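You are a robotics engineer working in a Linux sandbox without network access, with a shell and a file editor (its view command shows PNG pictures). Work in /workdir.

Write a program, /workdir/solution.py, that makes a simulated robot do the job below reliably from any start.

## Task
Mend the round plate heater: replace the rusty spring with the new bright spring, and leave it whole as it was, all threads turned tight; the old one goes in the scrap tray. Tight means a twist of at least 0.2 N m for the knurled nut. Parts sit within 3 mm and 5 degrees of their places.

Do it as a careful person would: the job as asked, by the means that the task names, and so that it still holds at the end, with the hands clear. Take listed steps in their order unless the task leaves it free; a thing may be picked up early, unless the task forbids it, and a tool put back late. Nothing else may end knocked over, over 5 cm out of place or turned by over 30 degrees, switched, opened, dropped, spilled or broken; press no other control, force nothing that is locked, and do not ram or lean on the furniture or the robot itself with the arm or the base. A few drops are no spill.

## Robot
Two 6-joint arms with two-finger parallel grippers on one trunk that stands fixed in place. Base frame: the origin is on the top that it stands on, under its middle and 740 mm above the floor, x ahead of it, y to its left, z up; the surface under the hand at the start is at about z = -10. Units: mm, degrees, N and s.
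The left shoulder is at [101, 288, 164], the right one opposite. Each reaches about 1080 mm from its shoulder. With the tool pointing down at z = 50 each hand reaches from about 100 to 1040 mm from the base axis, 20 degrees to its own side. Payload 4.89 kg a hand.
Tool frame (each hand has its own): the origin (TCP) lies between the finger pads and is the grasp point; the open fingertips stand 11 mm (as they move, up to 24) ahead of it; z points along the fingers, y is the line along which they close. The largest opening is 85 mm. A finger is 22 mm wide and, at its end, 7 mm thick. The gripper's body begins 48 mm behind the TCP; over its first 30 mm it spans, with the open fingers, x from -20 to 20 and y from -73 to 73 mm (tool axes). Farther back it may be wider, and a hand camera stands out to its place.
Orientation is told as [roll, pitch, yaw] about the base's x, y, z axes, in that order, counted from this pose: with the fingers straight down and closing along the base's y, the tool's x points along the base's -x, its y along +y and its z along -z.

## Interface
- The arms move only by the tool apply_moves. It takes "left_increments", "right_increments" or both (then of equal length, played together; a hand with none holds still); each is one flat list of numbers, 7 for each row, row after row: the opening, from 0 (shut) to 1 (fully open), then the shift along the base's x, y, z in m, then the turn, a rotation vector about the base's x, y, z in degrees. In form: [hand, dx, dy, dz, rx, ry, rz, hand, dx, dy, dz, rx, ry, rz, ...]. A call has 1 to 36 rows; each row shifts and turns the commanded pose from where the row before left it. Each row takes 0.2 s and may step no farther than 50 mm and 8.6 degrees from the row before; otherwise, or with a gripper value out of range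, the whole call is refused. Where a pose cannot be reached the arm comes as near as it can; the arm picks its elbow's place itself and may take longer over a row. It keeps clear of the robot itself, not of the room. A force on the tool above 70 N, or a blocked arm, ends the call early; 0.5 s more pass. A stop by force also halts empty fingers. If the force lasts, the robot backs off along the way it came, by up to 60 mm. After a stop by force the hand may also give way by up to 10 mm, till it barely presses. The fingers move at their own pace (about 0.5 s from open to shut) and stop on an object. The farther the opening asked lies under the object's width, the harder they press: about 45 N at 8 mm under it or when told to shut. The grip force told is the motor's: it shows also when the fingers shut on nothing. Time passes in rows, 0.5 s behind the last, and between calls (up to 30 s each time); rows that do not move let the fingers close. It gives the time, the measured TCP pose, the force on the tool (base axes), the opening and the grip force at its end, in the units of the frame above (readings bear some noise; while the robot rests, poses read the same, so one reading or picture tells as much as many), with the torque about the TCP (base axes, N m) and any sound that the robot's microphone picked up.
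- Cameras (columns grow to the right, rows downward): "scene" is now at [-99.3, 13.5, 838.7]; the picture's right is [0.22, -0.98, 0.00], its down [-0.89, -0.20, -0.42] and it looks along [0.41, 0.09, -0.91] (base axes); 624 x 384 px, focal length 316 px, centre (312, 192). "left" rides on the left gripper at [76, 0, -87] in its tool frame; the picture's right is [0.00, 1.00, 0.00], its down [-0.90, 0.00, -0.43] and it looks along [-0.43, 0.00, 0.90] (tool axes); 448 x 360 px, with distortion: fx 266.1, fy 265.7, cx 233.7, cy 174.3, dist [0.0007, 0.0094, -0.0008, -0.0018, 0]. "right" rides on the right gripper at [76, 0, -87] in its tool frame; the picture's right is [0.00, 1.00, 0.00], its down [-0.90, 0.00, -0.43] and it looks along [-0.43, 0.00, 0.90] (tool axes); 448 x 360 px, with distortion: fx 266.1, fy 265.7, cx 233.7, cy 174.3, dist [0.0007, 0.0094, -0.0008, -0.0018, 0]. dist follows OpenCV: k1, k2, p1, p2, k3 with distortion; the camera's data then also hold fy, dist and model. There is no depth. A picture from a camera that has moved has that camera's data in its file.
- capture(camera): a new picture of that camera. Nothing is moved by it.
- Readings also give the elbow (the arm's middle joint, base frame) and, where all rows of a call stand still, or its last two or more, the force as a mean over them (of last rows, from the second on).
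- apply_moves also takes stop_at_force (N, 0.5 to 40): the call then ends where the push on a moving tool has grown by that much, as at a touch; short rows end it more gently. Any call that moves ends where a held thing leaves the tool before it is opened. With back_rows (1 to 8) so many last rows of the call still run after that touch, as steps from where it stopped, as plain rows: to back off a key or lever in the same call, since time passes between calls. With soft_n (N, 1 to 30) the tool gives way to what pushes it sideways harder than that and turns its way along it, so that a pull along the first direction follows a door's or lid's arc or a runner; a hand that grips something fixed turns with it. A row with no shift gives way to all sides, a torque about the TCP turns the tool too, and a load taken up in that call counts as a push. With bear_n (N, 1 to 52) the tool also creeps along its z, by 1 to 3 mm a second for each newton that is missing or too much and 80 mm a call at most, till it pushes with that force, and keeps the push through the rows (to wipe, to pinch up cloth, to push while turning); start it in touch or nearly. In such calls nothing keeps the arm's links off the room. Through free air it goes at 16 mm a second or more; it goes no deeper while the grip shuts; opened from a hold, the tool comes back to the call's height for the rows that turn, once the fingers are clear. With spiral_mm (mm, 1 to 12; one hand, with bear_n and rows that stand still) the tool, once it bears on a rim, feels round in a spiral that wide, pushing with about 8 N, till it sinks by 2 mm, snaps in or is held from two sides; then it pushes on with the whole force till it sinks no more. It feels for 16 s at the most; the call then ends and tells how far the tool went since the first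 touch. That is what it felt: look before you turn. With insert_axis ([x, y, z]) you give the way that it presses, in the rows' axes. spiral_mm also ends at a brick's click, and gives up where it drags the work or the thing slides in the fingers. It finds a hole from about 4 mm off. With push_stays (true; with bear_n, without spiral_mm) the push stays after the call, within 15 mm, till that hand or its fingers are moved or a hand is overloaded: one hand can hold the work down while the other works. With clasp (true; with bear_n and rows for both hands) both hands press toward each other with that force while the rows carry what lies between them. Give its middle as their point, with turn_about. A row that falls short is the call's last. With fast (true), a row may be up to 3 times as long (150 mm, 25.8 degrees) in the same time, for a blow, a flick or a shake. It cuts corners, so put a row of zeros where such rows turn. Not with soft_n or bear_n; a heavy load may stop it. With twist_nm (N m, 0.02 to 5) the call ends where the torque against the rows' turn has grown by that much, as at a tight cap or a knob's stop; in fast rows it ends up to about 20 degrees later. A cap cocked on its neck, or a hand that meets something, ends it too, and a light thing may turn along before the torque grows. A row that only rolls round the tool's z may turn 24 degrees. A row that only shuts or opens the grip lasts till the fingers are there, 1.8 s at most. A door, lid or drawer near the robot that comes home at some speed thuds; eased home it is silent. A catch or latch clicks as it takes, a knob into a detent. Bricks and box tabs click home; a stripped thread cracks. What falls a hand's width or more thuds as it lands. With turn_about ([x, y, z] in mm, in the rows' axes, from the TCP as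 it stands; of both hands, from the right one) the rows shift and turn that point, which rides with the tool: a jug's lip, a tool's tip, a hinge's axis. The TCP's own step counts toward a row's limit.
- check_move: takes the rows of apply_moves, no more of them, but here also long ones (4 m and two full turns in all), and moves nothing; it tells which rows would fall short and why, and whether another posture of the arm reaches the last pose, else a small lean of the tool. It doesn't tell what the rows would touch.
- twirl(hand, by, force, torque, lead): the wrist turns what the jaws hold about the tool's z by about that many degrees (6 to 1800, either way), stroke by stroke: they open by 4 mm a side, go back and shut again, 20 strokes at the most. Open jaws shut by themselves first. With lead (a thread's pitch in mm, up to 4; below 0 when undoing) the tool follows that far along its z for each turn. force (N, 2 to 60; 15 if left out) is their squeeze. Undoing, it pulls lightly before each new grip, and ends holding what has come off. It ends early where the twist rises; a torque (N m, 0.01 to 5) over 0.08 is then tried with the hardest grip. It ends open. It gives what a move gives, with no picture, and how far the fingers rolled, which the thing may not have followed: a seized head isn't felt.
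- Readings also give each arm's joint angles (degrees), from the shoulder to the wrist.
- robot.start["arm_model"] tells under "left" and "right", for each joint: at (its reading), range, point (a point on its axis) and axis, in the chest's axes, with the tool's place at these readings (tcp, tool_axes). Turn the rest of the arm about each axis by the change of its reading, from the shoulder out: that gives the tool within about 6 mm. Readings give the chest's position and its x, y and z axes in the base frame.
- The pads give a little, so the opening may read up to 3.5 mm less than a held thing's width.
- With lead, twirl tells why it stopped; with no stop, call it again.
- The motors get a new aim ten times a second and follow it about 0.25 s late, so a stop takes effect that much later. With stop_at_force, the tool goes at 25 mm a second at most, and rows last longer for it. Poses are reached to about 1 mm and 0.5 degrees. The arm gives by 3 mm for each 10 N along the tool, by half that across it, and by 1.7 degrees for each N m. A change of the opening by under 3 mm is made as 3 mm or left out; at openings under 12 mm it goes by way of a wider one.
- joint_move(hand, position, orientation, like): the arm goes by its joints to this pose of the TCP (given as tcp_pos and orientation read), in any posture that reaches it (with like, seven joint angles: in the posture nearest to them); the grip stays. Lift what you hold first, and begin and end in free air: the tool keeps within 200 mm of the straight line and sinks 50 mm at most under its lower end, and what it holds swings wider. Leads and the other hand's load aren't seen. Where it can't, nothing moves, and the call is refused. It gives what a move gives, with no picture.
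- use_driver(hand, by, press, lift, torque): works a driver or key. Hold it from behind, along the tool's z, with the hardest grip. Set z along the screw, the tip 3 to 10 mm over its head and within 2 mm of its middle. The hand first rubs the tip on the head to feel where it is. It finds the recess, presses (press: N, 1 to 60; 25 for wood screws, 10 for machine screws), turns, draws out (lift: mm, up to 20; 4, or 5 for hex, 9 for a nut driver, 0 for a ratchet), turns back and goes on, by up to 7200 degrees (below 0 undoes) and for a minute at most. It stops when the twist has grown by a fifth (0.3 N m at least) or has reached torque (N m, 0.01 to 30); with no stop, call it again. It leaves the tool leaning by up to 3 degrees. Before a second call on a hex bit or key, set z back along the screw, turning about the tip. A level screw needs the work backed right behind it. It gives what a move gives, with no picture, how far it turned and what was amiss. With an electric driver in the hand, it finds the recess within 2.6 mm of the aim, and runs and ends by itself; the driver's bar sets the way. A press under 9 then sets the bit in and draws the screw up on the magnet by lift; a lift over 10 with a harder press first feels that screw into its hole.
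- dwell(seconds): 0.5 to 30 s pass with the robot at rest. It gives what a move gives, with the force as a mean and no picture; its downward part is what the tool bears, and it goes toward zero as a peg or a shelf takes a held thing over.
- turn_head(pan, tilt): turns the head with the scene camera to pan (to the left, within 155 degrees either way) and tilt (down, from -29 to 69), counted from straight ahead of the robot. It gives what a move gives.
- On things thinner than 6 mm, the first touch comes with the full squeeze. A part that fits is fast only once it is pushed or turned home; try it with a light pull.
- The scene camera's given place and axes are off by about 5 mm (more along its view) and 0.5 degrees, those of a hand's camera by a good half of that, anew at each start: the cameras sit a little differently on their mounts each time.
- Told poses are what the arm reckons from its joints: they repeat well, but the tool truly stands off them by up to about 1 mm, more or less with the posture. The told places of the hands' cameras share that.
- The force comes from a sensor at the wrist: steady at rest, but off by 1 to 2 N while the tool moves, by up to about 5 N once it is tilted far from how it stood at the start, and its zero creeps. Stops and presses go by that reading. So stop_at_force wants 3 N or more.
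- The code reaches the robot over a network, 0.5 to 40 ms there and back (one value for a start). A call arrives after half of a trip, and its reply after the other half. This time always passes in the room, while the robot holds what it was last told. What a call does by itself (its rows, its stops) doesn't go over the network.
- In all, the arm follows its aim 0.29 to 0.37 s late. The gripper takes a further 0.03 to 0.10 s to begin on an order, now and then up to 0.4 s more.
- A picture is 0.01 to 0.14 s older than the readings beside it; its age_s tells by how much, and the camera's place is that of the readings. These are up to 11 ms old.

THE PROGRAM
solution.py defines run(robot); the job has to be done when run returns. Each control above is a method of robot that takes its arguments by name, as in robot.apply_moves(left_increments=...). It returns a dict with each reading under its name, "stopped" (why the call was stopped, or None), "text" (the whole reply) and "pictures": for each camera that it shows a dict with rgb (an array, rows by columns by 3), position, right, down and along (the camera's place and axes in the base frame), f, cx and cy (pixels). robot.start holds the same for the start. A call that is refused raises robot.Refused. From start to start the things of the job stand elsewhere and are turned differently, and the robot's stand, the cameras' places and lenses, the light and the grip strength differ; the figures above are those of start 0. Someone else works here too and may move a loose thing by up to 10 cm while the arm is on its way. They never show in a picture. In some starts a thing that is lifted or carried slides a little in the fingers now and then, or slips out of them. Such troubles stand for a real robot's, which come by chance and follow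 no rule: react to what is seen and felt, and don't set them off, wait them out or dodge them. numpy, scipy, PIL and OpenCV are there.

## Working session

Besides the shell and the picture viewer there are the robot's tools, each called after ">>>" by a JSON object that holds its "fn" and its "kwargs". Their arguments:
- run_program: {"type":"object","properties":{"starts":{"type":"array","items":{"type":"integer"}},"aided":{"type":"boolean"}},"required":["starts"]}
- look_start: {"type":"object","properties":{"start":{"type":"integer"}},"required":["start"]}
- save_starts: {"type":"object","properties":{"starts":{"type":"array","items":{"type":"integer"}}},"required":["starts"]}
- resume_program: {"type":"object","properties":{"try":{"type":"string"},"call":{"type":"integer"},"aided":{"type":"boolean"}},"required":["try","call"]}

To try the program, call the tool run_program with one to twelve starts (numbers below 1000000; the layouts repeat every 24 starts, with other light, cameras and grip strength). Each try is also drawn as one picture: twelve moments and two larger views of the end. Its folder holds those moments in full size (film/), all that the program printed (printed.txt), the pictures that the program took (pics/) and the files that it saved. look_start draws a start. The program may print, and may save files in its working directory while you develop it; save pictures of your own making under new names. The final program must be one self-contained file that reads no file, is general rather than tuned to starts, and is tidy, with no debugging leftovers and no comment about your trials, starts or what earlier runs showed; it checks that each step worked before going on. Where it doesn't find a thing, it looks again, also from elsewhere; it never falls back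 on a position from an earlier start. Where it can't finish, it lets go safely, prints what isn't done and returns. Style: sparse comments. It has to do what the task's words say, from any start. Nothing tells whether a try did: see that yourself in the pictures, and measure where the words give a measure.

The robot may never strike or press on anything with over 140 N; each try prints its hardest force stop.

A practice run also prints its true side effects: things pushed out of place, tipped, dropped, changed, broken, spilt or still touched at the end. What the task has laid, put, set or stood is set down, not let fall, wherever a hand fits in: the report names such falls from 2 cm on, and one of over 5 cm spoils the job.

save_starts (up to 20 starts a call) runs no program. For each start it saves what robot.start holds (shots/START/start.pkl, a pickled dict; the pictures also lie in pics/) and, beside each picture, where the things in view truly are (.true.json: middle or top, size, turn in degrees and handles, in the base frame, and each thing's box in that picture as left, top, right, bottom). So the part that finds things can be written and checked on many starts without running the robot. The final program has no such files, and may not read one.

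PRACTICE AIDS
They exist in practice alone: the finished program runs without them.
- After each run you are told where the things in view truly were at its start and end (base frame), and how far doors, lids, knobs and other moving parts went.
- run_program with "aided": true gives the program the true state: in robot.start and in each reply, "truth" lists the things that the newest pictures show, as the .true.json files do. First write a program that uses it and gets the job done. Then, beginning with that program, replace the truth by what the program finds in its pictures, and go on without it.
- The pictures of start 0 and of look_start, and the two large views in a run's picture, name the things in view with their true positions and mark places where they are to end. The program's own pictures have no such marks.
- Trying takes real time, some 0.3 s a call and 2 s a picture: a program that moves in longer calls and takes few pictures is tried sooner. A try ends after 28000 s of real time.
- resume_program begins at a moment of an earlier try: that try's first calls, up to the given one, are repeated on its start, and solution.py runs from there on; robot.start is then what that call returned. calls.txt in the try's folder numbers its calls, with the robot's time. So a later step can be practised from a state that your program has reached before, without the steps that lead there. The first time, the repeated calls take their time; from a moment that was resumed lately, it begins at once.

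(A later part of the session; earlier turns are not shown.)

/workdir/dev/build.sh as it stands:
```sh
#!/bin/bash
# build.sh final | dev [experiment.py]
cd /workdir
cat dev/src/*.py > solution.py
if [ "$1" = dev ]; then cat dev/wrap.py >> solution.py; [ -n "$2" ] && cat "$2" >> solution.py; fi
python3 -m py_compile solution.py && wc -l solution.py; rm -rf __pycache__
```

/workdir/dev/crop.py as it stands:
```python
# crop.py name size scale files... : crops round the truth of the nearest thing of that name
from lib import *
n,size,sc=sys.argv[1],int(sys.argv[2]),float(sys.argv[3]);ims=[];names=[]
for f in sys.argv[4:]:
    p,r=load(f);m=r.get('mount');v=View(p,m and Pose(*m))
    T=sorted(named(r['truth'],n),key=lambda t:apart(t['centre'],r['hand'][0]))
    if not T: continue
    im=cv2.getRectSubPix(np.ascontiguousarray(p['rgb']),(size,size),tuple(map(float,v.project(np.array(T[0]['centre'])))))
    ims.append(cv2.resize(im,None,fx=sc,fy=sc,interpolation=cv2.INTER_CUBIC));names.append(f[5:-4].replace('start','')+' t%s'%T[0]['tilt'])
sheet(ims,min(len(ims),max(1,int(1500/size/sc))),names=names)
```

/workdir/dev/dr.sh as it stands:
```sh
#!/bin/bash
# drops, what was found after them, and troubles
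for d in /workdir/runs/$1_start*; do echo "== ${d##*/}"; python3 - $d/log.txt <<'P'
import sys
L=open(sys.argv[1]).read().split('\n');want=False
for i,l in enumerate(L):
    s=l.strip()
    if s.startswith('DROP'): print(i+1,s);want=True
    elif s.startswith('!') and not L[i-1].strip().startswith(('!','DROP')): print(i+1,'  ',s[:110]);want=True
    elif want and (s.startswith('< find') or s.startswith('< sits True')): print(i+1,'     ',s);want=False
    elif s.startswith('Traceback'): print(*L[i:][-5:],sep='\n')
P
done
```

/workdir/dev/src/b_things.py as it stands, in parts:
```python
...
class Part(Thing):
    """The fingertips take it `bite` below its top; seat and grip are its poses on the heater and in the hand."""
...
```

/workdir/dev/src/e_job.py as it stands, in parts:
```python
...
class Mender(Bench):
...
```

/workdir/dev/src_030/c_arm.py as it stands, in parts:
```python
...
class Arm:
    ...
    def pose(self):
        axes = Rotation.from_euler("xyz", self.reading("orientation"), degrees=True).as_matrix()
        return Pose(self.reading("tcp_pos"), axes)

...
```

```bash
cd /workdir && python3 dev/crop.py knur 70 3 runs/035_start3003/v00[1-7].pkl
```

```text
(no output)
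```

View /workdir/pics/m.png

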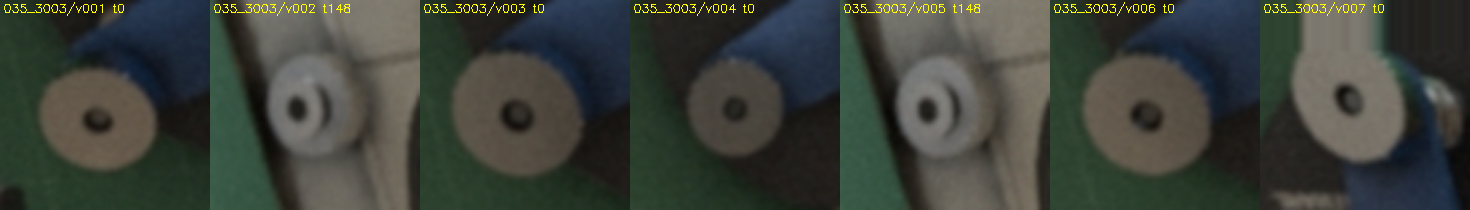

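```bash
cd /workdir && sed -n 1,60p runs/032_start3000/log.txt | cut -c1-210; sed -n 30,75p runs/033_start3007/log.txt | cut -c1-210
```

```text
> scrap
 > sits rusty spring
 < sits False (273.3 99.2 0.9|176.4)
 > find rusty spring
  m#2 t369 (273.3 99.2 150.9|-3.6) 85 -> (273.4 99.3 150.7|-3.8) F [0.6 0.3 -0.1] T-0.07,0.08,0.00 w85.2 
  m#5 t372 (322.2 66.5 150.9|-3.6) 85 -> (322.4 66.8 151.0|-3.8) F [0.4 0.7 -0.3] T-0.13,0.07,-0.02 w85.2 
  . sightings v2 coils [[0.49,(274.2 70.6 7.2|114.0)]]
 < find  (273.9 70.6 10.2|114.0 L90.0) true [276.0, 71.0, 11.0] -155.0/90
 > find scrap tray
  m#8 t374 (170.0 -28.2 150.9|-3.6) 85 -> (169.9 -28.2 150.7|-3.8 L0.4) F [0.8 0.3 0.0] T-0.05,0.11,-0.01 w85.2 
  m#11 t376 (188.9 -29.5 150.9|-3.6) 85 -> (188.6 -29.2 151.0|-3.8) F [0.2 0.5 -0.4] T-0.08,0.03,0.01 w85.2 
  . sightings v4  [[0.97,(170.9 -28.2 -2.1|3.0)]]
  . fit [v3,v4]  [(170.3 -28.2 0.1|3.6 L0.8),0.88]
  . fit [v4]  [(170.1 -28.3 0.9|3.6),1.00]
 < find  (170.1 -28.3 0.9|3.6) true [171.0, -28.0, 6.0] -176.0/None
 > lift rusty spring
  m#14 t382 (273.9 70.6 150.9|-156.0) 48 -> (274.2 70.4 151.1|-156.2 L0.4) F [0.3 0.1 0.1] T-0.02,0.01,0.00 w48.4 
  > lower (273.9 70.6 26.9|-156.0)
   m#15 t387 (273.9 70.6 34.9|-156.0) pace=5 stop=4 -> (274.2 70.9 34.9|-156.2 L0.4) F [0.4 0.0 0.6] T0.00,0.07,0.00 w48.4 
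   m#16 t389 (273.9 70.6 26.9|-156.0) pace=2 stop=4 -> (274.3 70.9 27.0|-156.2 L0.4) F [0.1 0.2 0.1] T-0.02,0.02,0.03 w48.4 
  < lower 0.10 
  m#17 t390 0 -> (274.3 70.9 27.0|-156.2 L0.4) F [-0.1 0.1 0.4] T-0.02,-0.01,0.04 w0.0 
 ! lift Trouble('the rusty spring is not in the fingers')
! scrap Trouble('the rusty spring is not in the fingers')
m#18 t392 (273.9 70.6 150.9|-156.0) pace=25 -> (274.2 70.9 151.1|-156.2 L0.5) F [0.4 0.2 -0.3] T-0.01,0.05,-0.02 w0.0 
> scrap
 > sits rusty spring
 < sits False (273.9 70.6 0.9|114.0) true [276.0, 71.0, 11.0] -155.0/90
 > find rusty spring
  m#20 t394 (273.9 70.6 150.9|-53.6) 85 -> (274.2 70.7 150.7|-53.5) F [0.5 -0.3 -0.2] T0.04,0.06,-0.02 w85.2 
  m#23 t397 (302.9 -60.5 150.9|-53.6) 85 -> (302.9 -60.8 151.0|-53.5 L0.4) F [0.4 0.2 -0.6] T-0.02,0.05,-0.02 w85.2 
  . sightings v6 coils [[0.50,(273.2 -21.3 7.2|108.0)]]
 < find  (272.9 -21.0 10.2|108.0 L90.0) true [274.0, -21.0, 11.0] -159.0/90
 > find scrap tray
  m#26 t400 (170.1 -28.3 150.9|-53.6) 85 -> (170.3 -27.6 151.0|-53.5) F [0.8 0.3 -0.3] T-0.04,0.11,0.00 w85.2 
  m#29 t401 (181.3 -43.6 150.9|-53.6) 85 -> (180.7 -43.6 150.9|-53.5 L0.4) F [0.2 -0.7 -0.3] T0.08,0.07,0.00 w85.2 
  . sightings v8  [[0.97,(169.5 -27.5 -2.1|3.0)]]
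  . fit [v7,v8]  [(170.2 -28.1 0.7|3.5 L1.0),0.97]
  . fit [v8]  [(170.0 -28.0 0.9|3.7),1.00]
 < find  (170.0 -28.0 0.9|3.7) true [171.0, -28.0, 6.0] -176.0/None
 > lift rusty spring
  m#32 t404 (270.0 -12.0 150.9|-72.0 L25.0) 32.50 -> (270.1 -11.9 150.8|-72.1 L25.0) F [1.5 -1.1 -1.3] T0.05,0.18,-0.10 w32.8 
  > lower (270.0 -12.0 29.3|-72.0 L25.0)
   m#33 t409 (270.0 -12.0 37.3|-72.0 L25.0) pace=5 stop=4 -> (270.1 -11.6 37.2|-72.1 L25.0) F [1.5 -0.7 -0.5] T0.06,0.18,-0.08 w32.8 
   m#34 t411 (270.0 -12.0 29.3|-72.0 L25.0) pace=2 stop=4 -> (270.0 -11.7 29.7|-72.1 L25.0) F [1.8 -0.5 -0.7] T0.02,0.20,-0.11 w32.8 
  < lower 0.40 
  m#35 t412 0 -> (270.0 -11.7 29.6|-72.1 L25.0) F [1.0 0.6 0.4] T0.03,0.22,-0.10 w18.9 
  m#36 t414 (270.0 -12.0 66.3|-72.0 L25.0) pace=5 stop=10 -> (269.8 -11.8 66.2|-72.1 L25.0) F [1.8 -0.7 -1.7] T0.02,0.22,-0.14 w18.9 
  m#37 t416 (270.0 -12.0 150.9|-72.0 L25.0) pace=25 -> (269.8 -11.6 150.9|-72.1 L25.0) F [1.4 -1.1 -1.6] T0.07,0.16,-0.10 w18.9 
 < lift  (272.9 -20.8 131.4|108.0 L90.0) grip (0.6 0.0 -21.8|-179.7 L65.0)
 > find scrap tray
  m#39 t417 (270.0 -12.0 150.9|-72.0 L25.0) (170.0 -28.0 150.9|-53.6) -> (169.9 -27.6 150.7|-53.6 L0.4) F [0.1 -0.3 -0.2] T0.06,0.02,0.01 w18.9 
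  m#42 t419 (170.0 -28.0 150.9|-53.6) (181.2 -43.3 150.9|-53.6) -> (181.5 -42.9 150.6|-53.7 L0.4) F [-0.2 0.5 -0.4] T-0.09,-0.04,-0.02 w18.9 
  . sightings v10  [[0.98,(169.4 -27.2 -2.1|3.0)]]
  . fit [v9,v10]  [(169.7 -27.6 1.2|3.4 L1.3),0.93]
  . fit [v10]  [(169.9 -27.5 0.9|3.7),0.98]
 < find  (169.9 -27.5 0.9|3.7) true [171.0, -28.0, 6.0] -176.0/None
 > set_down rusty spring [169.9 -27.5 4.9]
  m#45 t421 (181.2 -43.3 150.9|-53.6) (164.1 -19.7 150.9|-53.6 L25.0) -> (164.1 -19.4 150.5|-53.7 L25.0) F [1.6 -1.8 -1.8] T0.17,0.14,-0.04 w18.9 
  > lower (164.1 -19.7 33.7|-53.6 L25.0)
   < find  (465.3 112.1 22.1|174.0 L90.0) true [464.0, 112.0, 21.0] 84.0/90
   > lift knurled nut
    m#18 t770 (482.6 110.3 159.1|-6.0 L20.0) 40 -> (482.4 110.1 159.2|-5.8 L20.2) F [0.6 -0.5 0.8] T0.04,0.09,-0.06 w40.4 
    > lower (482.6 110.3 37.4|-6.0 L20.0)
     m#19 t776 (482.6 110.3 45.4|-6.0 L20.0) pace=5 stop=4 -> (482.4 110.3 45.1|-5.8 L20.2) F [-0.1 -0.4 0.9] T0.03,0.01,-0.04 w40.4 
     m#20 t777 (482.6 110.3 37.4|-6.0 L20.0) pace=2 stop=4 -> (482.8 109.9 37.3|-5.8 L20.2) F [0.1 0.0 1.0] T-0.03,0.02,-0.03 w40.4 
    < lower -0.11 
    m#21 t778 0 -> (482.8 109.9 37.4|-5.8 L20.2) F [0.3 -0.1 1.0] T-0.03,0.06,-0.03 w24.0 
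    m#22 t780 (482.6 110.3 58.4|-6.0 L20.0) pace=5 stop=10 -> (482.7 110.1 58.5|-5.8 L20.2) F [0.4 -0.3 0.1] T0.01,0.08,-0.07 w24.0 
    m#23 t782 (482.6 110.3 159.1|-6.0 L20.0) pace=25 -> (482.1 110.4 158.9|-5.8 L20.2) F [0.1 -0.3 0.1] T0.00,0.03,-0.05 w24.0 
   < lift  (464.5 112.3 143.7|174.0 L90.0) grip (-11.3 0.0 -20.4|179.7 L69.8)
   > park knurled nut
    > set_down knurled nut [482.6 136.8 9.1]
     m#26 t783 (482.6 110.3 159.1|-6.0 L20.0) (500.2 134.9 159.1|-6.0 L20.2) -> (500.0 134.7 158.7|-5.8 L20.2) F [0.5 -0.1 -0.3] T0.00,0.08,-0.05 w24.0 
     > lower (500.2 134.9 37.3|-6.0 L20.2)
      m#27 t788 (500.2 134.9 45.3|-6.0 L20.2) pace=5 stop=4 -> (499.6 134.6 45.0|-5.8 L20.2) F [0.2 0.1 0.8] T-0.03,0.01,-0.02 w24.0 
      m#28 t790 (500.2 134.9 25.3|-6.0 L20.2) pace=2 stop=4 -> (499.9 134.4 37.4|-5.8 L20.2) F [-0.2 0.0 1.3] T-0.02,0.04,-0.05 w24.0 row 7 TOUCH
     < lower 0.10 
     m#29 t791 36.00 -> (499.9 134.4 37.4|-5.8 L20.2) F [0.4 0.2 1.2] T-0.06,0.06,-0.03 w35.6 
     m#30 t793 (500.2 134.9 159.1|-6.0 L20.2) pace=25 -> (499.6 134.7 159.4|-5.8 L20.1) F [0.2 -0.4 0.3] T0.05,0.05,-0.07 w36.0 
    < set_down  (482.3 136.3 22.2|174.0 L90.0)
   < park  (482.3 136.3 22.2|174.0 L90.0)
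   > find knurled nut
    m#32 t796 (482.3 136.3 159.1|-48.7) 85 -> (482.0 136.0 158.9|-48.5) F [-0.2 -0.2 0.2] T0.02,0.02,-0.02 w85.2 
    m#35 t798 (516.6 97.5 159.1|-48.7) 85 -> (516.0 97.0 159.0|-48.5 L0.4) F [0.0 0.0 0.3] T-0.02,0.03,-0.02 w85.2 
    . sightings v7  [[0.72,(482.6 136.1 19.1|174.0)]]
   < find  (482.4 136.3 22.1|174.0 L90.0) true [481.0, 136.0, 21.0] 84.0/90
   > lift knurled nut
    m#38 t802 (468.0 137.8 159.1|-6.0 L25.0) 40 -> (468.0 137.6 159.2|-5.7 L24.8) F [-0.4 -0.8 -0.2] T0.12,-0.08,0.06 w40.8 
    > lower (468.0 137.8 37.5|-6.0 L25.0)
     m#39 t807 (468.0 137.8 45.5|-6.0 L25.0) pace=5 stop=4 -> (467.7 137.3 45.7|-5.7 L24.8) F [-0.3 -0.6 -0.5] T0.09,-0.09,0.04 w40.8 
     m#40 t808 (468.0 137.8 37.5|-6.0 L25.0) pace=2 stop=4 -> (468.0 137.2 37.6|-5.7 L24.8) F [-0.6 -0.6 -0.7] T0.09,-0.15,0.04 w40.8 
    < lower 0.10 
    m#41 t810 0 -> (467.9 137.2 37.7|-5.7 L24.8) F [-0.5 -0.6 -0.3] T0.07,-0.12,0.02 w24.0 
    m#42 t811 (468.0 137.8 58.5|-6.0 L25.0) pace=5 stop=10 -> (467.5 137.5 58.3|-5.7 L24.8) F [-1.0 -0.8 -1.7] T0.11,-0.21,0.05 w24.0 
    m#43 t813 (468.0 137.8 159.1|-6.0 L25.0) pace=25 -> (467.7 137.5 159.3|-5.7 L24.8) F [-0.7 -0.8 -1.6] T0.12,-0.19,0.06 w24.0 
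   < lift  (482.0 136.1 143.8|174.0 L90.0) grip (6.6 0.0 -20.1|179.8 L65.2)
   > park knurled nut
    > set_down knurled nut [482.6 136.8 9.1]
     m#45 t817 (468.0 137.8 159.1|-6.0 L25.0) (481.5 152.3 159.1|94.0 L65.2) -> (481.5 151.9 158.8|93.8 L65.5) F [-0.7 1.3 -0.7] T-0.28,-0.01,0.11 w24.0 
     > lower (481.5 152.3 31.5|94.0 L65.2)
      m#46 t823 (481.5 152.3 39.5|94.0 L65.2) pace=5 stop=4 -> (481.2 152.1 39.3|93.7 L65.5) F [-0.6 0.7 -0.4] T-0.19,0.01,0.10 w24.0 
      m#47 t825 (481.5 152.3 19.5|94.0 L65.2) pace=2 stop=4 -> (481.4 152.1 30.5|93.7 L65.5) F [-0.5 0.9 0.8] T-0.25,0.01,0.07 w24.0 row 7 TOUCH
     < lower -1.01 
     m#48 t826 36.00 -> (481.3 152.1 30.5|93.7 L65.5) F [-0.8 1.1 -0.3] T-0.28,0.02,0.10 w36.0 
     m#49 t828 (481.5 152.3 159.1|94.0 L65.2) pace=25 -> (481.0 152.4 158.8|93.9 L65.4) F [-0.5 1.2 0.0] T-0.21,0.02,0.07 w36.0 
```

```bash
cd /workdir && python3 dev/mkres2.py 030_start3000:21:7:273:99 030_start3007:53:12:403:112 > dev/x2.py; cat >> dev/x2.py <<'E'
_g0 = Part.grips; _once = [True]; _sd = Mender.set_down
Part.grips = lambda s, pose, yaws: iter([]) if _once[0] and pose.lean > 45 else _g0(s, pose, yaws)
def _sd2(self, *a): _once[0] = False; return _sd(self, *a)
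Mender.set_down = _sd2
E
dev/build.sh dev dev/x2.py
```

```text
1208 solution.py
```

>>> {"fn": "resume_program", "kwargs": {"try": "030_start3000", "call": 180, "aided": true}}

```text
start 3000: the program ran to its end; ended at 447 s after 64 calls; force stops 0; side effects: none; picture: runs/036_start3000/film.png
truly, at the start (base frame, mm): round plate heater middle [357.0, 126.0, 41.0], turned -93.0 degrees; bright spring middle [195.0, 55.0, 18.0], turned -30.0 degrees; spring bracket middle [339.0, 127.0, 81.0], turned -93.0 degrees; knurled nut middle [300.0, 130.0, 76.0], turned -93.0 degrees; knurled nut middle [376.0, 80.0, 76.0], turned -93.0 degrees; knurled nut middle [381.0, 170.0, 76.0], turned -93.0 degrees; scrap tray top [171.0, -29.0, 6.0], turned -176.0 degrees; leaflet middle [618.0, 20.0, 125.0], turned -94.0 degrees; green project board middle [325.0, 13.0, 4.0], turned -92.0 degrees
truly, at the end (base frame, mm): round plate heater middle [356.0, 127.0, 41.0], turned -93.0 degrees; bright spring middle [195.0, 56.0, 18.0], turned -30.0 degrees; bright spring middle [375.0, 81.0, 46.0], turned -93.0 degrees; bright spring middle [380.0, 172.0, 46.0], turned -94.0 degrees; spring bracket middle [304.0, -92.0, 21.0], turned -93.0 degrees; knurled nut middle [230.0, 102.0, 10.0], turned 95.0 degrees; knurled nut middle [370.0, 0.0, 10.0], turned 95.0 degrees; knurled nut middle [403.0, 240.0, 10.0], turned 81.0 degrees; rusty spring middle [170.0, -28.0, 15.0], turned -54.0 degrees; scrap tray top [171.0, -28.0, 6.0], turned -176.0 degrees
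done put the rusty spring in the scrap tray
real 88 s, 64 calls, 14 pictures, 0 refusals
```

```bash
cd /workdir && d=$(ls -d runs/* | tail -1); echo $d; grep -v '^ *\.' $d/log.txt | grep -A40 '> lift' | sed -n 22,62p | cut -c1-190
```

```text
runs/036_start3000
 > lift rusty spring
  m#32 t406 (272.9 -21.1 150.9|-162.0) 46 -> (273.0 -20.4 151.0|-162.0) F [0.2 -0.2 -0.4] T0.01,0.01,-0.01 w46.4 
  > lower (272.9 -21.1 26.9|-162.0)
   m#33 t411 (272.9 -21.1 34.9|-162.0) pace=5 stop=4 -> (273.6 -21.3 34.9|-162.0) F [0.5 0.6 -0.4] T-0.09,0.08,0.02 w46.4 
   m#34 t413 (272.9 -21.1 26.9|-162.0) pace=2 stop=4 -> (273.1 -20.8 26.9|-162.0) F [0.3 0.1 0.2] T0.00,0.03,-0.01 w46.4 
  < lower -0.00 
  m#35 t414 0 -> (273.1 -20.9 26.8|-162.0) F [0.3 0.3 0.3] T-0.02,0.04,-0.01 w32.0 
  m#36 t416 (272.9 -21.1 63.9|-162.0) pace=5 stop=10 -> (273.2 -21.0 63.9|-162.0) F [0.0 0.4 -0.9] T-0.05,0.02,-0.01 w32.0 
  m#37 t418 (272.9 -21.1 150.9|-162.0) pace=25 -> (273.2 -20.8 151.5|-162.0) F [0.5 0.8 -0.6] T-0.13,0.06,-0.04 w32.0 
 < lift  (272.9 -20.9 134.7|108.0 L90.0) grip (0.3 0.0 -16.8|-90.0 L89.8)
 > find scrap tray
  m#39 t421 (272.9 -21.1 150.9|-162.0) (170.2 -28.0 150.9|-53.6) -> (170.0 -27.5 151.3|-53.7) F [0.8 -0.1 -0.5] T0.02,0.12,-0.01 w32.0 
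  m#42 t423 (170.2 -28.0 150.9|-53.6) (181.4 -43.2 150.9|-53.6) -> (181.6 -43.0 151.1|-53.8) F [-0.1 0.5 -0.5] T-0.09,0.01,-0.03 w32.0 
 < find  (170.1 -27.9 0.9|3.6) true [171.0, -28.0, 6.0] -176.0/None
 > set_down rusty spring [170.1 -27.9 4.9]
  m#45 t424 (181.4 -43.2 150.9|-53.6) (169.9 -27.7 150.9|-53.6) -> (169.6 -27.8 150.8|-53.8) F [0.4 0.8 -0.3] T-0.10,0.08,-0.02 w32.0 
  > lower (169.9 -27.7 30.9|-53.6)
   m#46 t429 (169.9 -27.7 38.9|-53.6) pace=5 stop=4 -> (169.6 -27.8 38.9|-53.9) F [0.2 0.5 -0.3] T-0.09,0.02,0.00 w32.0 
   m#47 t431 (169.9 -27.7 18.9|-53.6) pace=2 stop=4 -> (169.8 -27.9 30.9|-53.9) F [0.1 -0.1 0.1] T-0.01,0.01,0.01 w32.0 row 6 TOUCH
  < lower -0.00 
  m#48 t432 44.00 -> (169.8 -27.9 30.8|-53.9) F [0.4 0.1 0.1] T-0.03,0.05,0.01 w44.5 
  m#49 t434 (169.9 -27.7 150.9|-53.6) pace=25 -> (169.4 -27.7 151.3|-53.9) F [0.5 -0.3 -0.6] T0.03,0.06,-0.01 w44.5 
 < set_down  (170.0 -28.1 14.1|-143.9 L89.9)
 > find rusty spring
  m#51 t435 (170.0 -28.1 150.9|-53.6) 85 -> (169.4 -27.7 150.9|-53.9) F [0.3 -0.4 -0.5] T0.05,0.04,-0.01 w85.2 
  m#54 t438 (197.2 -66.5 150.9|-53.6) 85 -> (197.4 -66.4 150.4|-53.9) F [-0.1 0.2 0.1] T-0.05,-0.02,-0.01 w85.2 
 < find  (168.8 -27.6 14.2|36.0 L90.0) true [170.0, -28.0, 15.0] -54.0/90
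 > find scrap tray
  m#57 t440 (170.1 -27.9 150.9|-53.6) 85 -> (170.3 -28.3 150.5|-53.9) F [0.3 0.1 -0.3] T0.00,0.02,-0.01 w85.2 
  m#60 t441 (181.3 -43.2 150.9|-53.6) 85 -> (181.5 -43.1 150.7|-53.8) F [0.1 0.7 -0.4] T-0.11,0.00,0.01 w85.2 
 < find  (170.1 -27.9 0.9|3.6) true [171.0, -28.0, 6.0] -176.0/None
< scrap  
m#62 t442 (181.3 -43.2 150.9|-53.6) pace=25 -> (181.4 -43.0 150.7|-53.8) F [0.0 0.3 -0.5] T-0.07,-0.01,0.01 w85.2 
m#63 t444 (181.3 -43.2 390.0|-53.6) -> (180.9 -42.5 390.6|-53.9) F [0.1 0.1 -0.3] T-0.03,0.00,-0.02 w85.2 
m#64 t448 (399.8 480.1 390.0|0.0) -> (399.4 480.5 389.9|-0.2) F [0.5 0.2 -0.2] T-0.01,0.06,0.01 w85.2 
```

```bash
cd /workdir && dev/build.sh dev; df -h . | tail -1
```

```text
1187 solution.py
/dev/vda        252G  5.0G   77G   7% /
```

>>> {"fn": "run_program", "kwargs": {"starts": [5000,5001,5002,5003,5004,5005,5006,5007,5008,5009,5010,5011]}}

```text
start 5000: the program ran to its end; ended at 978 s after 1701 calls; force stops 0; side effects: none; picture: runs/037_start5000/film.png
truly, at the start (base frame, mm): round plate heater middle [293.0, 84.0, 41.0], turned -101.0 degrees; bright spring middle [244.0, -13.0, 17.0], turned -5.0 degrees; spring bracket middle [275.0, 87.0, 80.0], turned -101.0 degrees; knurled nut middle [237.0, 95.0, 75.0], turned -101.0 degrees; knurled nut middle [305.0, 35.0, 75.0], turned -101.0 degrees; knurled nut middle [322.0, 124.0, 75.0], turned -101.0 degrees; scrap tray top [179.0, -131.0, 5.0], turned -104.0 degrees; leaflet middle [633.0, -18.0, 125.0], turned -99.0 degrees; green project board middle [321.0, 31.0, 4.0], turned -104.0 degrees
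truly, at the end (base frame, mm): round plate heater middle [293.0, 83.0, 41.0], turned -101.0 degrees; spring bracket middle [275.0, 87.0, 80.0], turned -101.0 degrees; knurled nut middle [540.0, 83.0, 4.0], turned 98.0 degrees; knurled nut middle [328.0, -31.0, 9.0], turned 59.0 degrees; knurled nut middle [379.0, 178.0, 9.0], turned 71.0 degrees; rusty spring middle [178.0, -131.0, 21.0], turned -101.0 degrees; scrap tray top [179.0, -131.0, 5.0], turned -104.0 degrees
Stopped because the knurled nut was not found. Not done: screw nut 1 tight; screw nut 2 tight; screw nut 3 tight.
real 1374 s, 1687 calls, 149 pictures, 1064 refusals

start 5001: the program ran to its end; ended at 837 s after 505 calls; force stops 0; side effects: none; picture: runs/037_start5001/film.png
truly, at the start (base frame, mm): round plate heater middle [319.0, 58.0, 41.0], turned -139.0 degrees; bright spring middle [81.0, 222.0, 8.0], turned -4.0 degrees; spring bracket middle [307.0, 72.0, 80.0], turned -139.0 degrees; knurled nut middle [282.0, 101.0, 75.0], turned -139.0 degrees; knurled nut middle [299.0, 12.0, 75.0], turned -139.0 degrees; knurled nut middle [367.0, 72.0, 75.0], turned -139.0 degrees; scrap tray top [189.0, -107.0, 5.0], turned -104.0 degrees; leaflet middle [604.0, -16.0, 125.0], turned -104.0 degrees; green project board middle [333.0, 53.0, 4.0], turned -104.0 degrees; scrap tray middle [189.0, -107.0, 14.0], turned -104.0 degrees
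truly, at the end (base frame, mm): round plate heater middle [318.0, 59.0, 41.0], turned -139.0 degrees; bright spring middle [298.0, 14.0, 45.0], turned -139.0 degrees; bright spring middle [366.0, 73.0, 45.0], turned -139.0 degrees; spring bracket middle [306.0, 72.0, 80.0], turned -138.0 degrees; knurled nut middle [280.0, 102.0, 75.0], turned 37.0 degrees; knurled nut middle [298.0, 13.0, 75.0], turned 22.0 degrees; knurled nut middle [366.0, 73.0, 75.0], turned 35.0 degrees; rusty spring middle [189.0, -106.0, 21.0], turned -139.0 degrees; scrap tray top [189.0, -107.0, 5.0], turned -104.0 degrees
real 1257 s, 505 calls, 55 pictures, 54 refusals

start 5002: the program ran to its end; ended at 772 s after 417 calls; force stops 0; side effects: none; picture: runs/037_start5002/film.png
truly, at the start (base frame, mm): round plate heater middle [338.0, 34.0, 39.0], turned -72.0 degrees; bright spring middle [220.0, 146.0, 15.0], turned 35.0 degrees; spring bracket middle [321.0, 28.0, 78.0], turned -72.0 degrees; knurled nut middle [284.0, 16.0, 73.0], turned -72.0 degrees; knurled nut middle [372.0, -3.0, 73.0], turned -72.0 degrees; knurled nut middle [345.0, 83.0, 73.0], turned -72.0 degrees; scrap tray top [211.0, -130.0, 3.0], turned -101.0 degrees; leaflet middle [635.0, 2.0, 123.0], turned -99.0 degrees
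truly, at the end (base frame, mm): round plate heater middle [337.0, 35.0, 39.0], turned -72.0 degrees; bright spring middle [371.0, -2.0, 43.0], turned -72.0 degrees; bright spring middle [343.0, 84.0, 43.0], turned -72.0 degrees; spring bracket middle [321.0, 29.0, 78.0], turned -72.0 degrees; knurled nut middle [283.0, 17.0, 73.0], turned 130.0 degrees; knurled nut middle [371.0, -2.0, 73.0], turned 109.0 degrees; knurled nut middle [343.0, 84.0, 73.0], turned 119.0 degrees; rusty spring middle [211.0, -130.0, 19.0], turned -72.0 degrees; scrap tray top [211.0, -130.0, 3.0], turned -101.0 degrees
real 1242 s, 417 calls, 50 pictures, 0 refusals

start 5003: the program ran to its end; ended at 854 s after 487 calls; force stops 0; side effects: none; picture: runs/037_start5003/film.png
truly, at the start (base frame, mm): round plate heater middle [348.0, 88.0, 42.0], turned -128.0 degrees; bright spring middle [143.0, 177.0, 3.0], turned -104.0 degrees; bright spring middle [337.0, 39.0, 46.0], turned -128.0 degrees; bright spring middle [392.0, 111.0, 46.0], turned -128.0 degrees; spring bracket middle [333.0, 99.0, 81.0], turned -128.0 degrees; knurled nut middle [303.0, 123.0, 76.0], turned -128.0 degrees; knurled nut middle [337.0, 39.0, 76.0], turned -128.0 degrees; knurled nut middle [392.0, 111.0, 76.0], turned -128.0 degrees; scrap tray top [111.0, 95.0, 2.0], turned -106.0 degrees; leaflet middle [602.0, 26.0, 126.0], turned -102.0 degrees; green project board middle [318.0, 70.0, 5.0], turned -103.0 degrees
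truly, at the end (base frame, mm): round plate heater middle [347.0, 88.0, 42.0], turned -128.0 degrees; bright spring middle [336.0, 40.0, 46.0], turned -128.0 degrees; bright spring middle [391.0, 111.0, 46.0], turned -128.0 degrees; spring bracket middle [332.0, 99.0, 81.0], turned -128.0 degrees; knurled nut middle [302.0, 123.0, 76.0], turned 36.0 degrees; knurled nut middle [336.0, 40.0, 76.0], turned 32.0 degrees; knurled nut middle [391.0, 111.0, 76.0], turned 44.0 degrees; rusty spring middle [108.0, 96.0, 18.0], turned -125.0 degrees; scrap tray top [111.0, 95.0, 2.0], turned -106.0 degrees
real 1317 s, 487 calls, 57 pictures, 20 refusals

start 5004: the program ran to its end; ended at 827 s after 445 calls; force stops 0; side effects: none; picture: runs/037_start5004/film.png
truly, at the start (base frame, mm): round plate heater middle [395.0, 5.0, 40.0], turned -45.0 degrees; bright spring middle [152.0, -22.0, 1.0], turned 80.0 degrees; bright spring middle [442.0, -12.0, 44.0], turned -45.0 degrees; spring bracket middle [382.0, -8.0, 79.0], turned -45.0 degrees; knurled nut middle [355.0, -36.0, 74.0], turned -45.0 degrees; knurled nut middle [442.0, -12.0, 74.0], turned -45.0 degrees; knurled nut middle [378.0, 51.0, 74.0], turned -45.0 degrees; rusty spring middle [355.0, -36.0, 44.0], turned -45.0 degrees; scrap tray top [220.0, -186.0, 5.0], turned -98.0 degrees; leaflet middle [636.0, -43.0, 124.0], turned -97.0 degrees; green project board middle [345.0, -12.0, 3.0], turned -98.0 degrees; scrap tray middle [220.0, -186.0, 13.0], turned -98.0 degrees
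truly, at the end (base frame, mm): round plate heater middle [395.0, 5.0, 40.0], turned -45.0 degrees; bright spring middle [441.0, -11.0, 44.0], turned -54.0 degrees; bright spring middle [379.0, 52.0, 44.0], turned -53.0 degrees; spring bracket middle [383.0, -7.0, 79.0], turned -45.0 degrees; knurled nut middle [355.0, -35.0, 74.0], turned 112.0 degrees; knurled nut middle [442.0, -12.0, 74.0], turned 116.0 degrees; knurled nut middle [378.0, 52.0, 74.0], turned 126.0 degrees; rusty spring middle [220.0, -186.0, 21.0], turned -36.0 degrees; scrap tray top [220.0, -186.0, 5.0], turned -98.0 degrees
real 1270 s, 445 calls, 52 pictures, 6 refusals

start 5005: the program ran to its end; ended at 801 s after 446 calls; force stops 0; side effects: none; picture: runs/037_start5005/film.png
truly, at the start (base frame, mm): round plate heater middle [301.0, 41.0, 46.0], turned -106.0 degrees; bright spring middle [117.0, 87.0, 22.0], turned -128.0 degrees; spring bracket middle [284.0, 46.0, 85.0], turned -106.0 degrees; knurled nut middle [247.0, 57.0, 80.0], turned -106.0 degrees; knurled nut middle [309.0, -8.0, 80.0], turned -106.0 degrees; knurled nut middle [334.0, 78.0, 80.0], turned -106.0 degrees; scrap tray top [132.0, -59.0, 10.0], turned 88.0 degrees; leaflet middle [565.0, -34.0, 130.0], turned -94.0 degrees
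truly, at the end (base frame, mm): round plate heater middle [300.0, 41.0, 46.0], turned -107.0 degrees; bright spring middle [307.0, -8.0, 50.0], turned -107.0 degrees; bright spring middle [333.0, 79.0, 50.0], turned -107.0 degrees; spring bracket middle [283.0, 46.0, 85.0], turned -107.0 degrees; knurled nut middle [245.0, 58.0, 80.0], turned 95.0 degrees; knurled nut middle [307.0, -8.0, 80.0], turned 53.0 degrees; knurled nut middle [333.0, 79.0, 80.0], turned 63.0 degrees; rusty spring middle [131.0, -59.0, 26.0], turned -106.0 degrees; scrap tray top [132.0, -59.0, 10.0], turned 88.0 degrees
real 1339 s, 446 calls, 49 pictures, 0 refusals

start 5006: the program ran to its end; ended at 748 s after 409 calls; force stops 0; side effects: none; picture: runs/037_start5006/film.png
truly, at the start (base frame, mm): round plate heater middle [363.0, 90.0, 43.0], turned -65.0 degrees; bright spring middle [128.0, 133.0, 11.0], turned -76.0 degrees; bright spring middle [401.0, 58.0, 48.0], turned -65.0 degrees; bright spring middle [363.0, 140.0, 48.0], turned -65.0 degrees; spring bracket middle [346.0, 83.0, 83.0], turned -65.0 degrees; knurled nut middle [311.0, 66.0, 78.0], turned -65.0 degrees; knurled nut middle [401.0, 58.0, 78.0], turned -65.0 degrees; knurled nut middle [363.0, 140.0, 78.0], turned -65.0 degrees; scrap tray top [190.0, -118.0, 8.0], turned -99.0 degrees; leaflet middle [603.0, 39.0, 127.0], turned -99.0 degrees; green project board middle [317.0, 54.0, 6.0], turned -99.0 degrees; scrap tray middle [190.0, -118.0, 16.0], turned -99.0 degrees
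truly, at the end (base frame, mm): round plate heater middle [362.0, 90.0, 43.0], turned -66.0 degrees; bright spring middle [399.0, 57.0, 48.0], turned -66.0 degrees; bright spring middle [362.0, 139.0, 48.0], turned -66.0 degrees; spring bracket middle [346.0, 82.0, 83.0], turned -66.0 degrees; knurled nut middle [310.0, 66.0, 78.0], turned 97.0 degrees; knurled nut middle [399.0, 57.0, 78.0], turned 108.0 degrees; knurled nut middle [362.0, 139.0, 78.0], turned 89.0 degrees; rusty spring middle [190.0, -118.0, 24.0], turned -65.0 degrees; scrap tray top [189.0, -119.0, 8.0], turned -99.0 degrees
real 1136 s, 409 calls, 49 pictures, 0 refusals

start 5007: the simulator could not run this start; take another

start 5008: the program ran to its end; ended at 773 s after 425 calls; force stops 0; side effects: none; picture: runs/037_start5008/film.png
truly, at the start (base frame, mm): round plate heater middle [325.0, 79.0, 43.0], turned -102.0 degrees; bright spring middle [180.0, 109.0, 20.0], turned -135.0 degrees; spring bracket middle [308.0, 83.0, 83.0], turned -102.0 degrees; knurled nut middle [270.0, 91.0, 78.0], turned -102.0 degrees; knurled nut middle [337.0, 31.0, 78.0], turned -102.0 degrees; knurled nut middle [355.0, 119.0, 78.0], turned -102.0 degrees; scrap tray top [164.0, -46.0, 8.0], turned -47.0 degrees; leaflet middle [620.0, -3.0, 127.0], turned -98.0 degrees; green project board middle [312.0, 37.0, 6.0], turned -102.0 degrees
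truly, at the end (base frame, mm): round plate heater middle [325.0, 79.0, 43.0], turned -103.0 degrees; bright spring middle [335.0, 30.0, 48.0], turned -103.0 degrees; bright spring middle [357.0, 118.0, 48.0], turned -102.0 degrees; spring bracket middle [307.0, 82.0, 83.0], turned -103.0 degrees; knurled nut middle [269.0, 91.0, 78.0], turned 56.0 degrees; knurled nut middle [336.0, 30.0, 78.0], turned 55.0 degrees; knurled nut middle [355.0, 118.0, 78.0], turned 98.0 degrees; rusty spring middle [165.0, -46.0, 24.0], turned -103.0 degrees; scrap tray top [164.0, -46.0, 8.0], turned -47.0 degrees
real 1262 s, 425 calls, 49 pictures, 0 refusals

start 5009: the program ran to its end; ended at 769 s after 448 calls; force stops 0; side effects: none; picture: runs/037_start5009/film.png
truly, at the start (base frame, mm): round plate heater middle [292.0, 25.0, 46.0], turned -111.0 degrees; bright spring middle [132.0, -21.0, 22.0], turned -11.0 degrees; spring bracket middle [276.0, 31.0, 85.0], turned -111.0 degrees; knurled nut middle [239.0, 45.0, 80.0], turned -111.0 degrees; knurled nut middle [296.0, -25.0, 80.0], turned -111.0 degrees; knurled nut middle [328.0, 59.0, 80.0], turned -111.0 degrees; scrap tray top [130.0, -178.0, 10.0], turned -22.0 degrees; leaflet middle [582.0, -65.0, 130.0], turned -78.0 degrees
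truly, at the end (base frame, mm): round plate heater middle [292.0, 25.0, 46.0], turned -111.0 degrees; bright spring middle [295.0, -25.0, 50.0], turned -111.0 degrees; bright spring middle [328.0, 59.0, 50.0], turned -111.0 degrees; spring bracket middle [276.0, 31.0, 85.0], turned -111.0 degrees; knurled nut middle [239.0, 45.0, 80.0], turned 47.0 degrees; knurled nut middle [295.0, -25.0, 80.0], turned 20.0 degrees; knurled nut middle [328.0, 59.0, 80.0], turned 66.0 degrees; rusty spring middle [129.0, -178.0, 26.0], turned -111.0 degrees; scrap tray top [130.0, -178.0, 10.0], turned -22.0 degrees; box of coloured card middle [94.0, -935.0, 36.0], turned -169.0 degrees
real 1279 s, 448 calls, 49 pictures, 4 refusals

start 5010: the program ran to its end; ended at 747 s after 409 calls; force stops 0; side effects: none; picture: runs/037_start5010/film.png
truly, at the start (base frame, mm): round plate heater middle [352.0, 2.0, 44.0], turned -80.0 degrees; bright spring middle [234.0, 56.0, 20.0], turned -1.0 degrees; bright spring middle [380.0, -39.0, 48.0], turned -80.0 degrees; spring bracket middle [334.0, -2.0, 83.0], turned -80.0 degrees; knurled nut middle [295.0, -9.0, 78.0], turned -80.0 degrees; knurled nut middle [380.0, -39.0, 78.0], turned -80.0 degrees; knurled nut middle [364.0, 50.0, 78.0], turned -80.0 degrees; scrap tray top [112.0, -25.0, 6.0], turned 67.0 degrees; leaflet middle [583.0, -63.0, 127.0], turned -103.0 degrees; green project board middle [307.0, 11.0, 6.0], turned -103.0 degrees
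truly, at the end (base frame, mm): round plate heater middle [351.0, 3.0, 44.0], turned -80.0 degrees; bright spring middle [379.0, -38.0, 48.0], turned -80.0 degrees; bright spring middle [364.0, 51.0, 48.0], turned -80.0 degrees; spring bracket middle [334.0, 0.0, 83.0], turned -80.0 degrees; knurled nut middle [295.0, -7.0, 78.0], turned 77.0 degrees; knurled nut middle [379.0, -38.0, 78.0], turned 73.0 degrees; knurled nut middle [364.0, 51.0, 78.0], turned 75.0 degrees; scrap tray top [111.0, -25.0, 6.0], turned 68.0 degrees
real 1194 s, 409 calls, 49 pictures, 0 refusals

start 5011: the program ran to its end; ended at 786 s after 449 calls; force stops 0; side effects: none; picture: runs/037_start5011/film.png
truly, at the start (base frame, mm): round plate heater middle [297.0, 103.0, 40.0], turned -102.0 degrees; bright spring middle [156.0, 183.0, 7.0], turned -153.0 degrees; spring bracket middle [279.0, 107.0, 79.0], turned -102.0 degrees; knurled nut middle [241.0, 115.0, 74.0], turned -102.0 degrees; knurled nut middle [308.0, 55.0, 74.0], turned -102.0 degrees; knurled nut middle [326.0, 143.0, 74.0], turned -102.0 degrees; scrap tray top [247.0, -100.0, 4.0], turned -88.0 degrees; leaflet middle [620.0, 116.0, 124.0], turned -88.0 degrees; green project board middle [340.0, 94.0, 3.0], turned -88.0 degrees; scrap tray middle [247.0, -100.0, 13.0], turned -88.0 degrees
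truly, at the end (base frame, mm): round plate heater middle [296.0, 103.0, 40.0], turned -100.0 degrees; bright spring middle [308.0, 55.0, 44.0], turned -101.0 degrees; bright spring middle [325.0, 144.0, 44.0], turned -101.0 degrees; spring bracket middle [277.0, 106.0, 79.0], turned -100.0 degrees; knurled nut middle [240.0, 114.0, 74.0], turned 68.0 degrees; knurled nut middle [308.0, 55.0, 74.0], turned 58.0 degrees; knurled nut middle [325.0, 144.0, 74.0], turned 72.0 degrees; rusty spring middle [246.0, -101.0, 20.0], turned -100.0 degrees; scrap tray top [248.0, -100.0, 4.0], turned -88.0 degrees; box of coloured card middle [12.0, -725.0, 30.0], turned -178.0 degrees
real 1295 s, 449 calls, 50 pictures, 0 refusals
```

```bash
cd /workdir && dev/dr.sh 037; n=$(grep -n '!' runs/037_start5000/log.txt | head -1 | cut -d: -f1); sed -n "$((n-22)),$((n+24))p" runs/037_start5000/log.txt | cut -c1-200; grep -A12 'set_down rusty' runs/037_start5010/log.txt | tail -2 | cut -c1-200; grep '< find' runs/037_start5010/log.txt
```

```text
== 037_start5000
418    ! check_heater Trouble('the knurled nut is not in the fingers')
460    ! find Trouble('the knurled nut was not found')
508    ! find Trouble('the knurled nut was not found')
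547    ! find Trouble('the knurled nut was not found')
590    ! find Trouble('the knurled nut was not found')
== 037_start5001
395    ! lift Trouble('the bracket is not in the fingers')
415       < find  (402.8 293.7 20.5|128.9)
== 037_start5002
== 037_start5003
67    ! lift Trouble('the new spring is not in the fingers')
76       < find  (111.7 95.4 -2.3|73.8 L5.9)
== 037_start5004
251    ! lift Trouble('the bracket is not in the fingers')
262       < sits True (392.1 0.6 79.5|-134.6)
== 037_start5005
== 037_start5006
== 037_start5008
== 037_start5009
== 037_start5010
== 037_start5011
194    ! lift Trouble('the knurled nut is not in the fingers')
204       < sits True (326.3 143.1 74.2|168.2)
  < sits False (188.3 1.6 8.8|-73.0)
  > take knurled nut
   > find knurled nut
    m#250 t450 (188.3 1.6 151.1|-11.4) 85 -> (188.2 1.4 151.0|-11.3) F [0.3 -0.5 0.2] T0.07,0.04,0.03 w85.1 
    m#253 t452 (237.2 -8.1 151.1|-11.4) 85 -> (237.5 -8.0 150.8|-11.3) F [-0.5 0.3 -0.1] T-0.08,-0.07,0.02 w85.1 
    . sightings v36  [[0.94,(188.2 1.8 6.1|0.0)]]
    . fit [v35,v36]  [(187.7 1.8 9.9|0.0),1.00]
    . fit [v36]  [(187.9 1.9 9.1|0.0),1.00]
   < find  (187.9 1.9 9.1|0.0)
   > lift knurled nut
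    m#256 t455 (187.9 1.9 151.1|-11.4) 42 -> (187.8 2.1 150.7|-11.2) F [0.6 0.1 -0.1] T-0.02,0.09,0.01 w42.2 
    > lower (187.9 1.9 28.1|-11.4)
     m#257 t461 (187.9 1.9 36.1|-11.4) pace=5 stop=4 -> (188.4 1.8 36.1|-11.2) F [-0.1 0.4 0.6] T-0.08,-0.02,0.03 w42.2 
     m#258 t462 (187.9 1.9 28.1|-11.4) pace=2 stop=4 -> (188.3 1.4 27.9|-11.2) F [0.0 0.7 0.0] T-0.11,0.00,0.05 w42.2 
    < lower -0.20 
    m#259 t464 0 -> (188.3 1.5 28.0|-11.2) F [-0.5 1.0 0.3] T-0.10,-0.03,0.05 w23.9 
    m#260 t465 (187.9 1.9 49.1|-11.4) pace=5 stop=10 -> (188.1 1.9 48.9|-11.2) F [0.3 0.4 -0.6] T-0.05,0.05,0.03 w23.9 
    m#261 t467 (187.9 1.9 151.1|-11.4) pace=25 -> (187.9 1.9 151.0|-11.2) F [-0.4 0.8 -0.9] T-0.11,-0.06,0.01 w23.9 
   < lift  (187.4 2.0 132.2|0.0) grip (-0.5 0.0 -18.8|11.2)
  < take  (187.4 2.0 132.2|0.0)
  > check_heater
   m#263 t469 (187.9 1.9 151.1|-11.4) (302.2 81.0 151.1|-11.4) -> (302.7 80.8 150.9|-11.2) F [-0.9 -0.3 0.2] T0.02,-0.14,0.01 w0.0 row 5 the held thing left the tool
  ! check_heater Trouble('the knurled nut is not in the fingers')
 ! put_on Trouble('the knurled nut is not in the fingers')
! screw_on Trouble('the knurled nut is not in the fingers')
m#264 t470 (302.2 81.0 151.1|-11.4) pace=25 -> (302.4 80.7 150.9|-11.2) F [-1.1 -0.2 0.8] T0.01,-0.16,0.00 w0.0 
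> screw_on knurled nut
 > put_on knurled nut
  > sits knurled nut
  < sits False (302.2 80.9 1.1|0.0)
  > take knurled nut
   > find knurled nut
    m#266 t472 (302.2 80.9 151.1|-61.4) 85 -> (302.5 80.7 150.8|-61.3) F [-0.9 0.0 0.2] T0.00,-0.11,0.02 w85.1 
    m#269 t475 (314.4 33.1 151.1|-61.4) 85 -> (314.5 33.2 150.5|-61.3) F [-0.3 0.9 -0.3] T-0.13,-0.03,0.02 w85.1 
    m#272 t477 (232.9 50.8 221.1|-61.4) 85 -> (233.1 50.9 220.9|-61.3) F [-0.2 0.6 -0.6] T-0.07,-0.02,0.02 w85.1 
    . sightings v39  [[0.40,(242.5 91.0 37.1|0.0)]]
    . sightings v39  [[0.36,(239.5 93.0 57.1|0.0)]]
    . sightings v39  [[0.35,(234.8 92.7 75.1|0.0)]]
    m#275 t480 (317.4 37.1 151.1|-61.4) 85 -> (317.9 37.6 150.6|-61.3) F [0.1 0.4 0.3] T-0.08,0.01,0.01 w85.1 
    m#278 t482 (261.4 49.1 151.1|-61.4) 85 -> (261.9 49.1 150.6|-61.3) F [0.5 0.2 0.5] T-0.02,0.07,0.02 w85.1 
    m#281 t483 (264.4 47.1 151.1|-61.4) 85 -> (264.8 47.2 150.5|-61.3) F [-0.2 0.3 -0.2] T-0.05,-0.02,0.02 w85.1 
    m#284 t486 (388.5 13.2 221.1|-61.4) 85 -> (388.9 13.6 220.9|-61.3) F [-0.8 0.8 -0.2] T-0.12,-0.10,0.04 w85.1 
    . sightings v43  [[0.42,(298.5 31.0 37.1|0.0)]]
    m#287 t489 (324.4 -12.9 151.1|-61.4) 85 -> (324.4 -13.2 150.7|-61.3) F [0.2 1.2 0.3] T-0.15,0.02,0.05 w85.1 
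    m#290 t491 (270.5 206.3 221.1|-61.4) 85 -> (270.5 205.9 220.7|-61.3) F [0.2 0.6 0.2] T-0.07,0.00,0.03 w85.1 
    m#293 t495 (314.9 26.2 151.1|-61.4) 85 -> (315.0 26.0 150.8|-61.3) F [-0.2 0.6 0.4] T-0.08,-0.02,0.03 w85.1 
    m#296 t496 (319.4 10.1 151.1|-61.4) 85 -> (319.3 10.0 150.9|-61.3) F [0.0 0.1 0.4] T0.00,-0.01,0.01 w85.1 
  m#191 t373 (154.3 -15.2 153.8|10.0) 85 -> (154.0 -14.5 153.4|10.1) F [-0.2 0.2 -0.2] T-0.04,-0.06,-0.01 w84.8 
  . sightings v24  [[0.87,(105.0 -23.9 16.8|0.0)]]
 < find  (349.1 4.0 0.0|-169.7)
 < find  (113.7 -25.8 1.9|66.8 L9.2)
 < find  (234.2 55.7 19.8|0.0)
 < find  (113.1 -25.7 1.9|66.9 L8.9)
 < find  (104.7 -23.7 21.9|0.0)
 < find  (113.2 -25.6 2.0|66.9 L9.1)
  < find  (234.6 55.8 19.8|0.0)
  < find  (342.6 165.6 22.8|-169.8)
   < find  (240.1 -56.6 11.8|0.0)
   < find  (398.1 -119.0 11.8|0.0)
   < find  (423.9 97.8 11.8|0.0)
```

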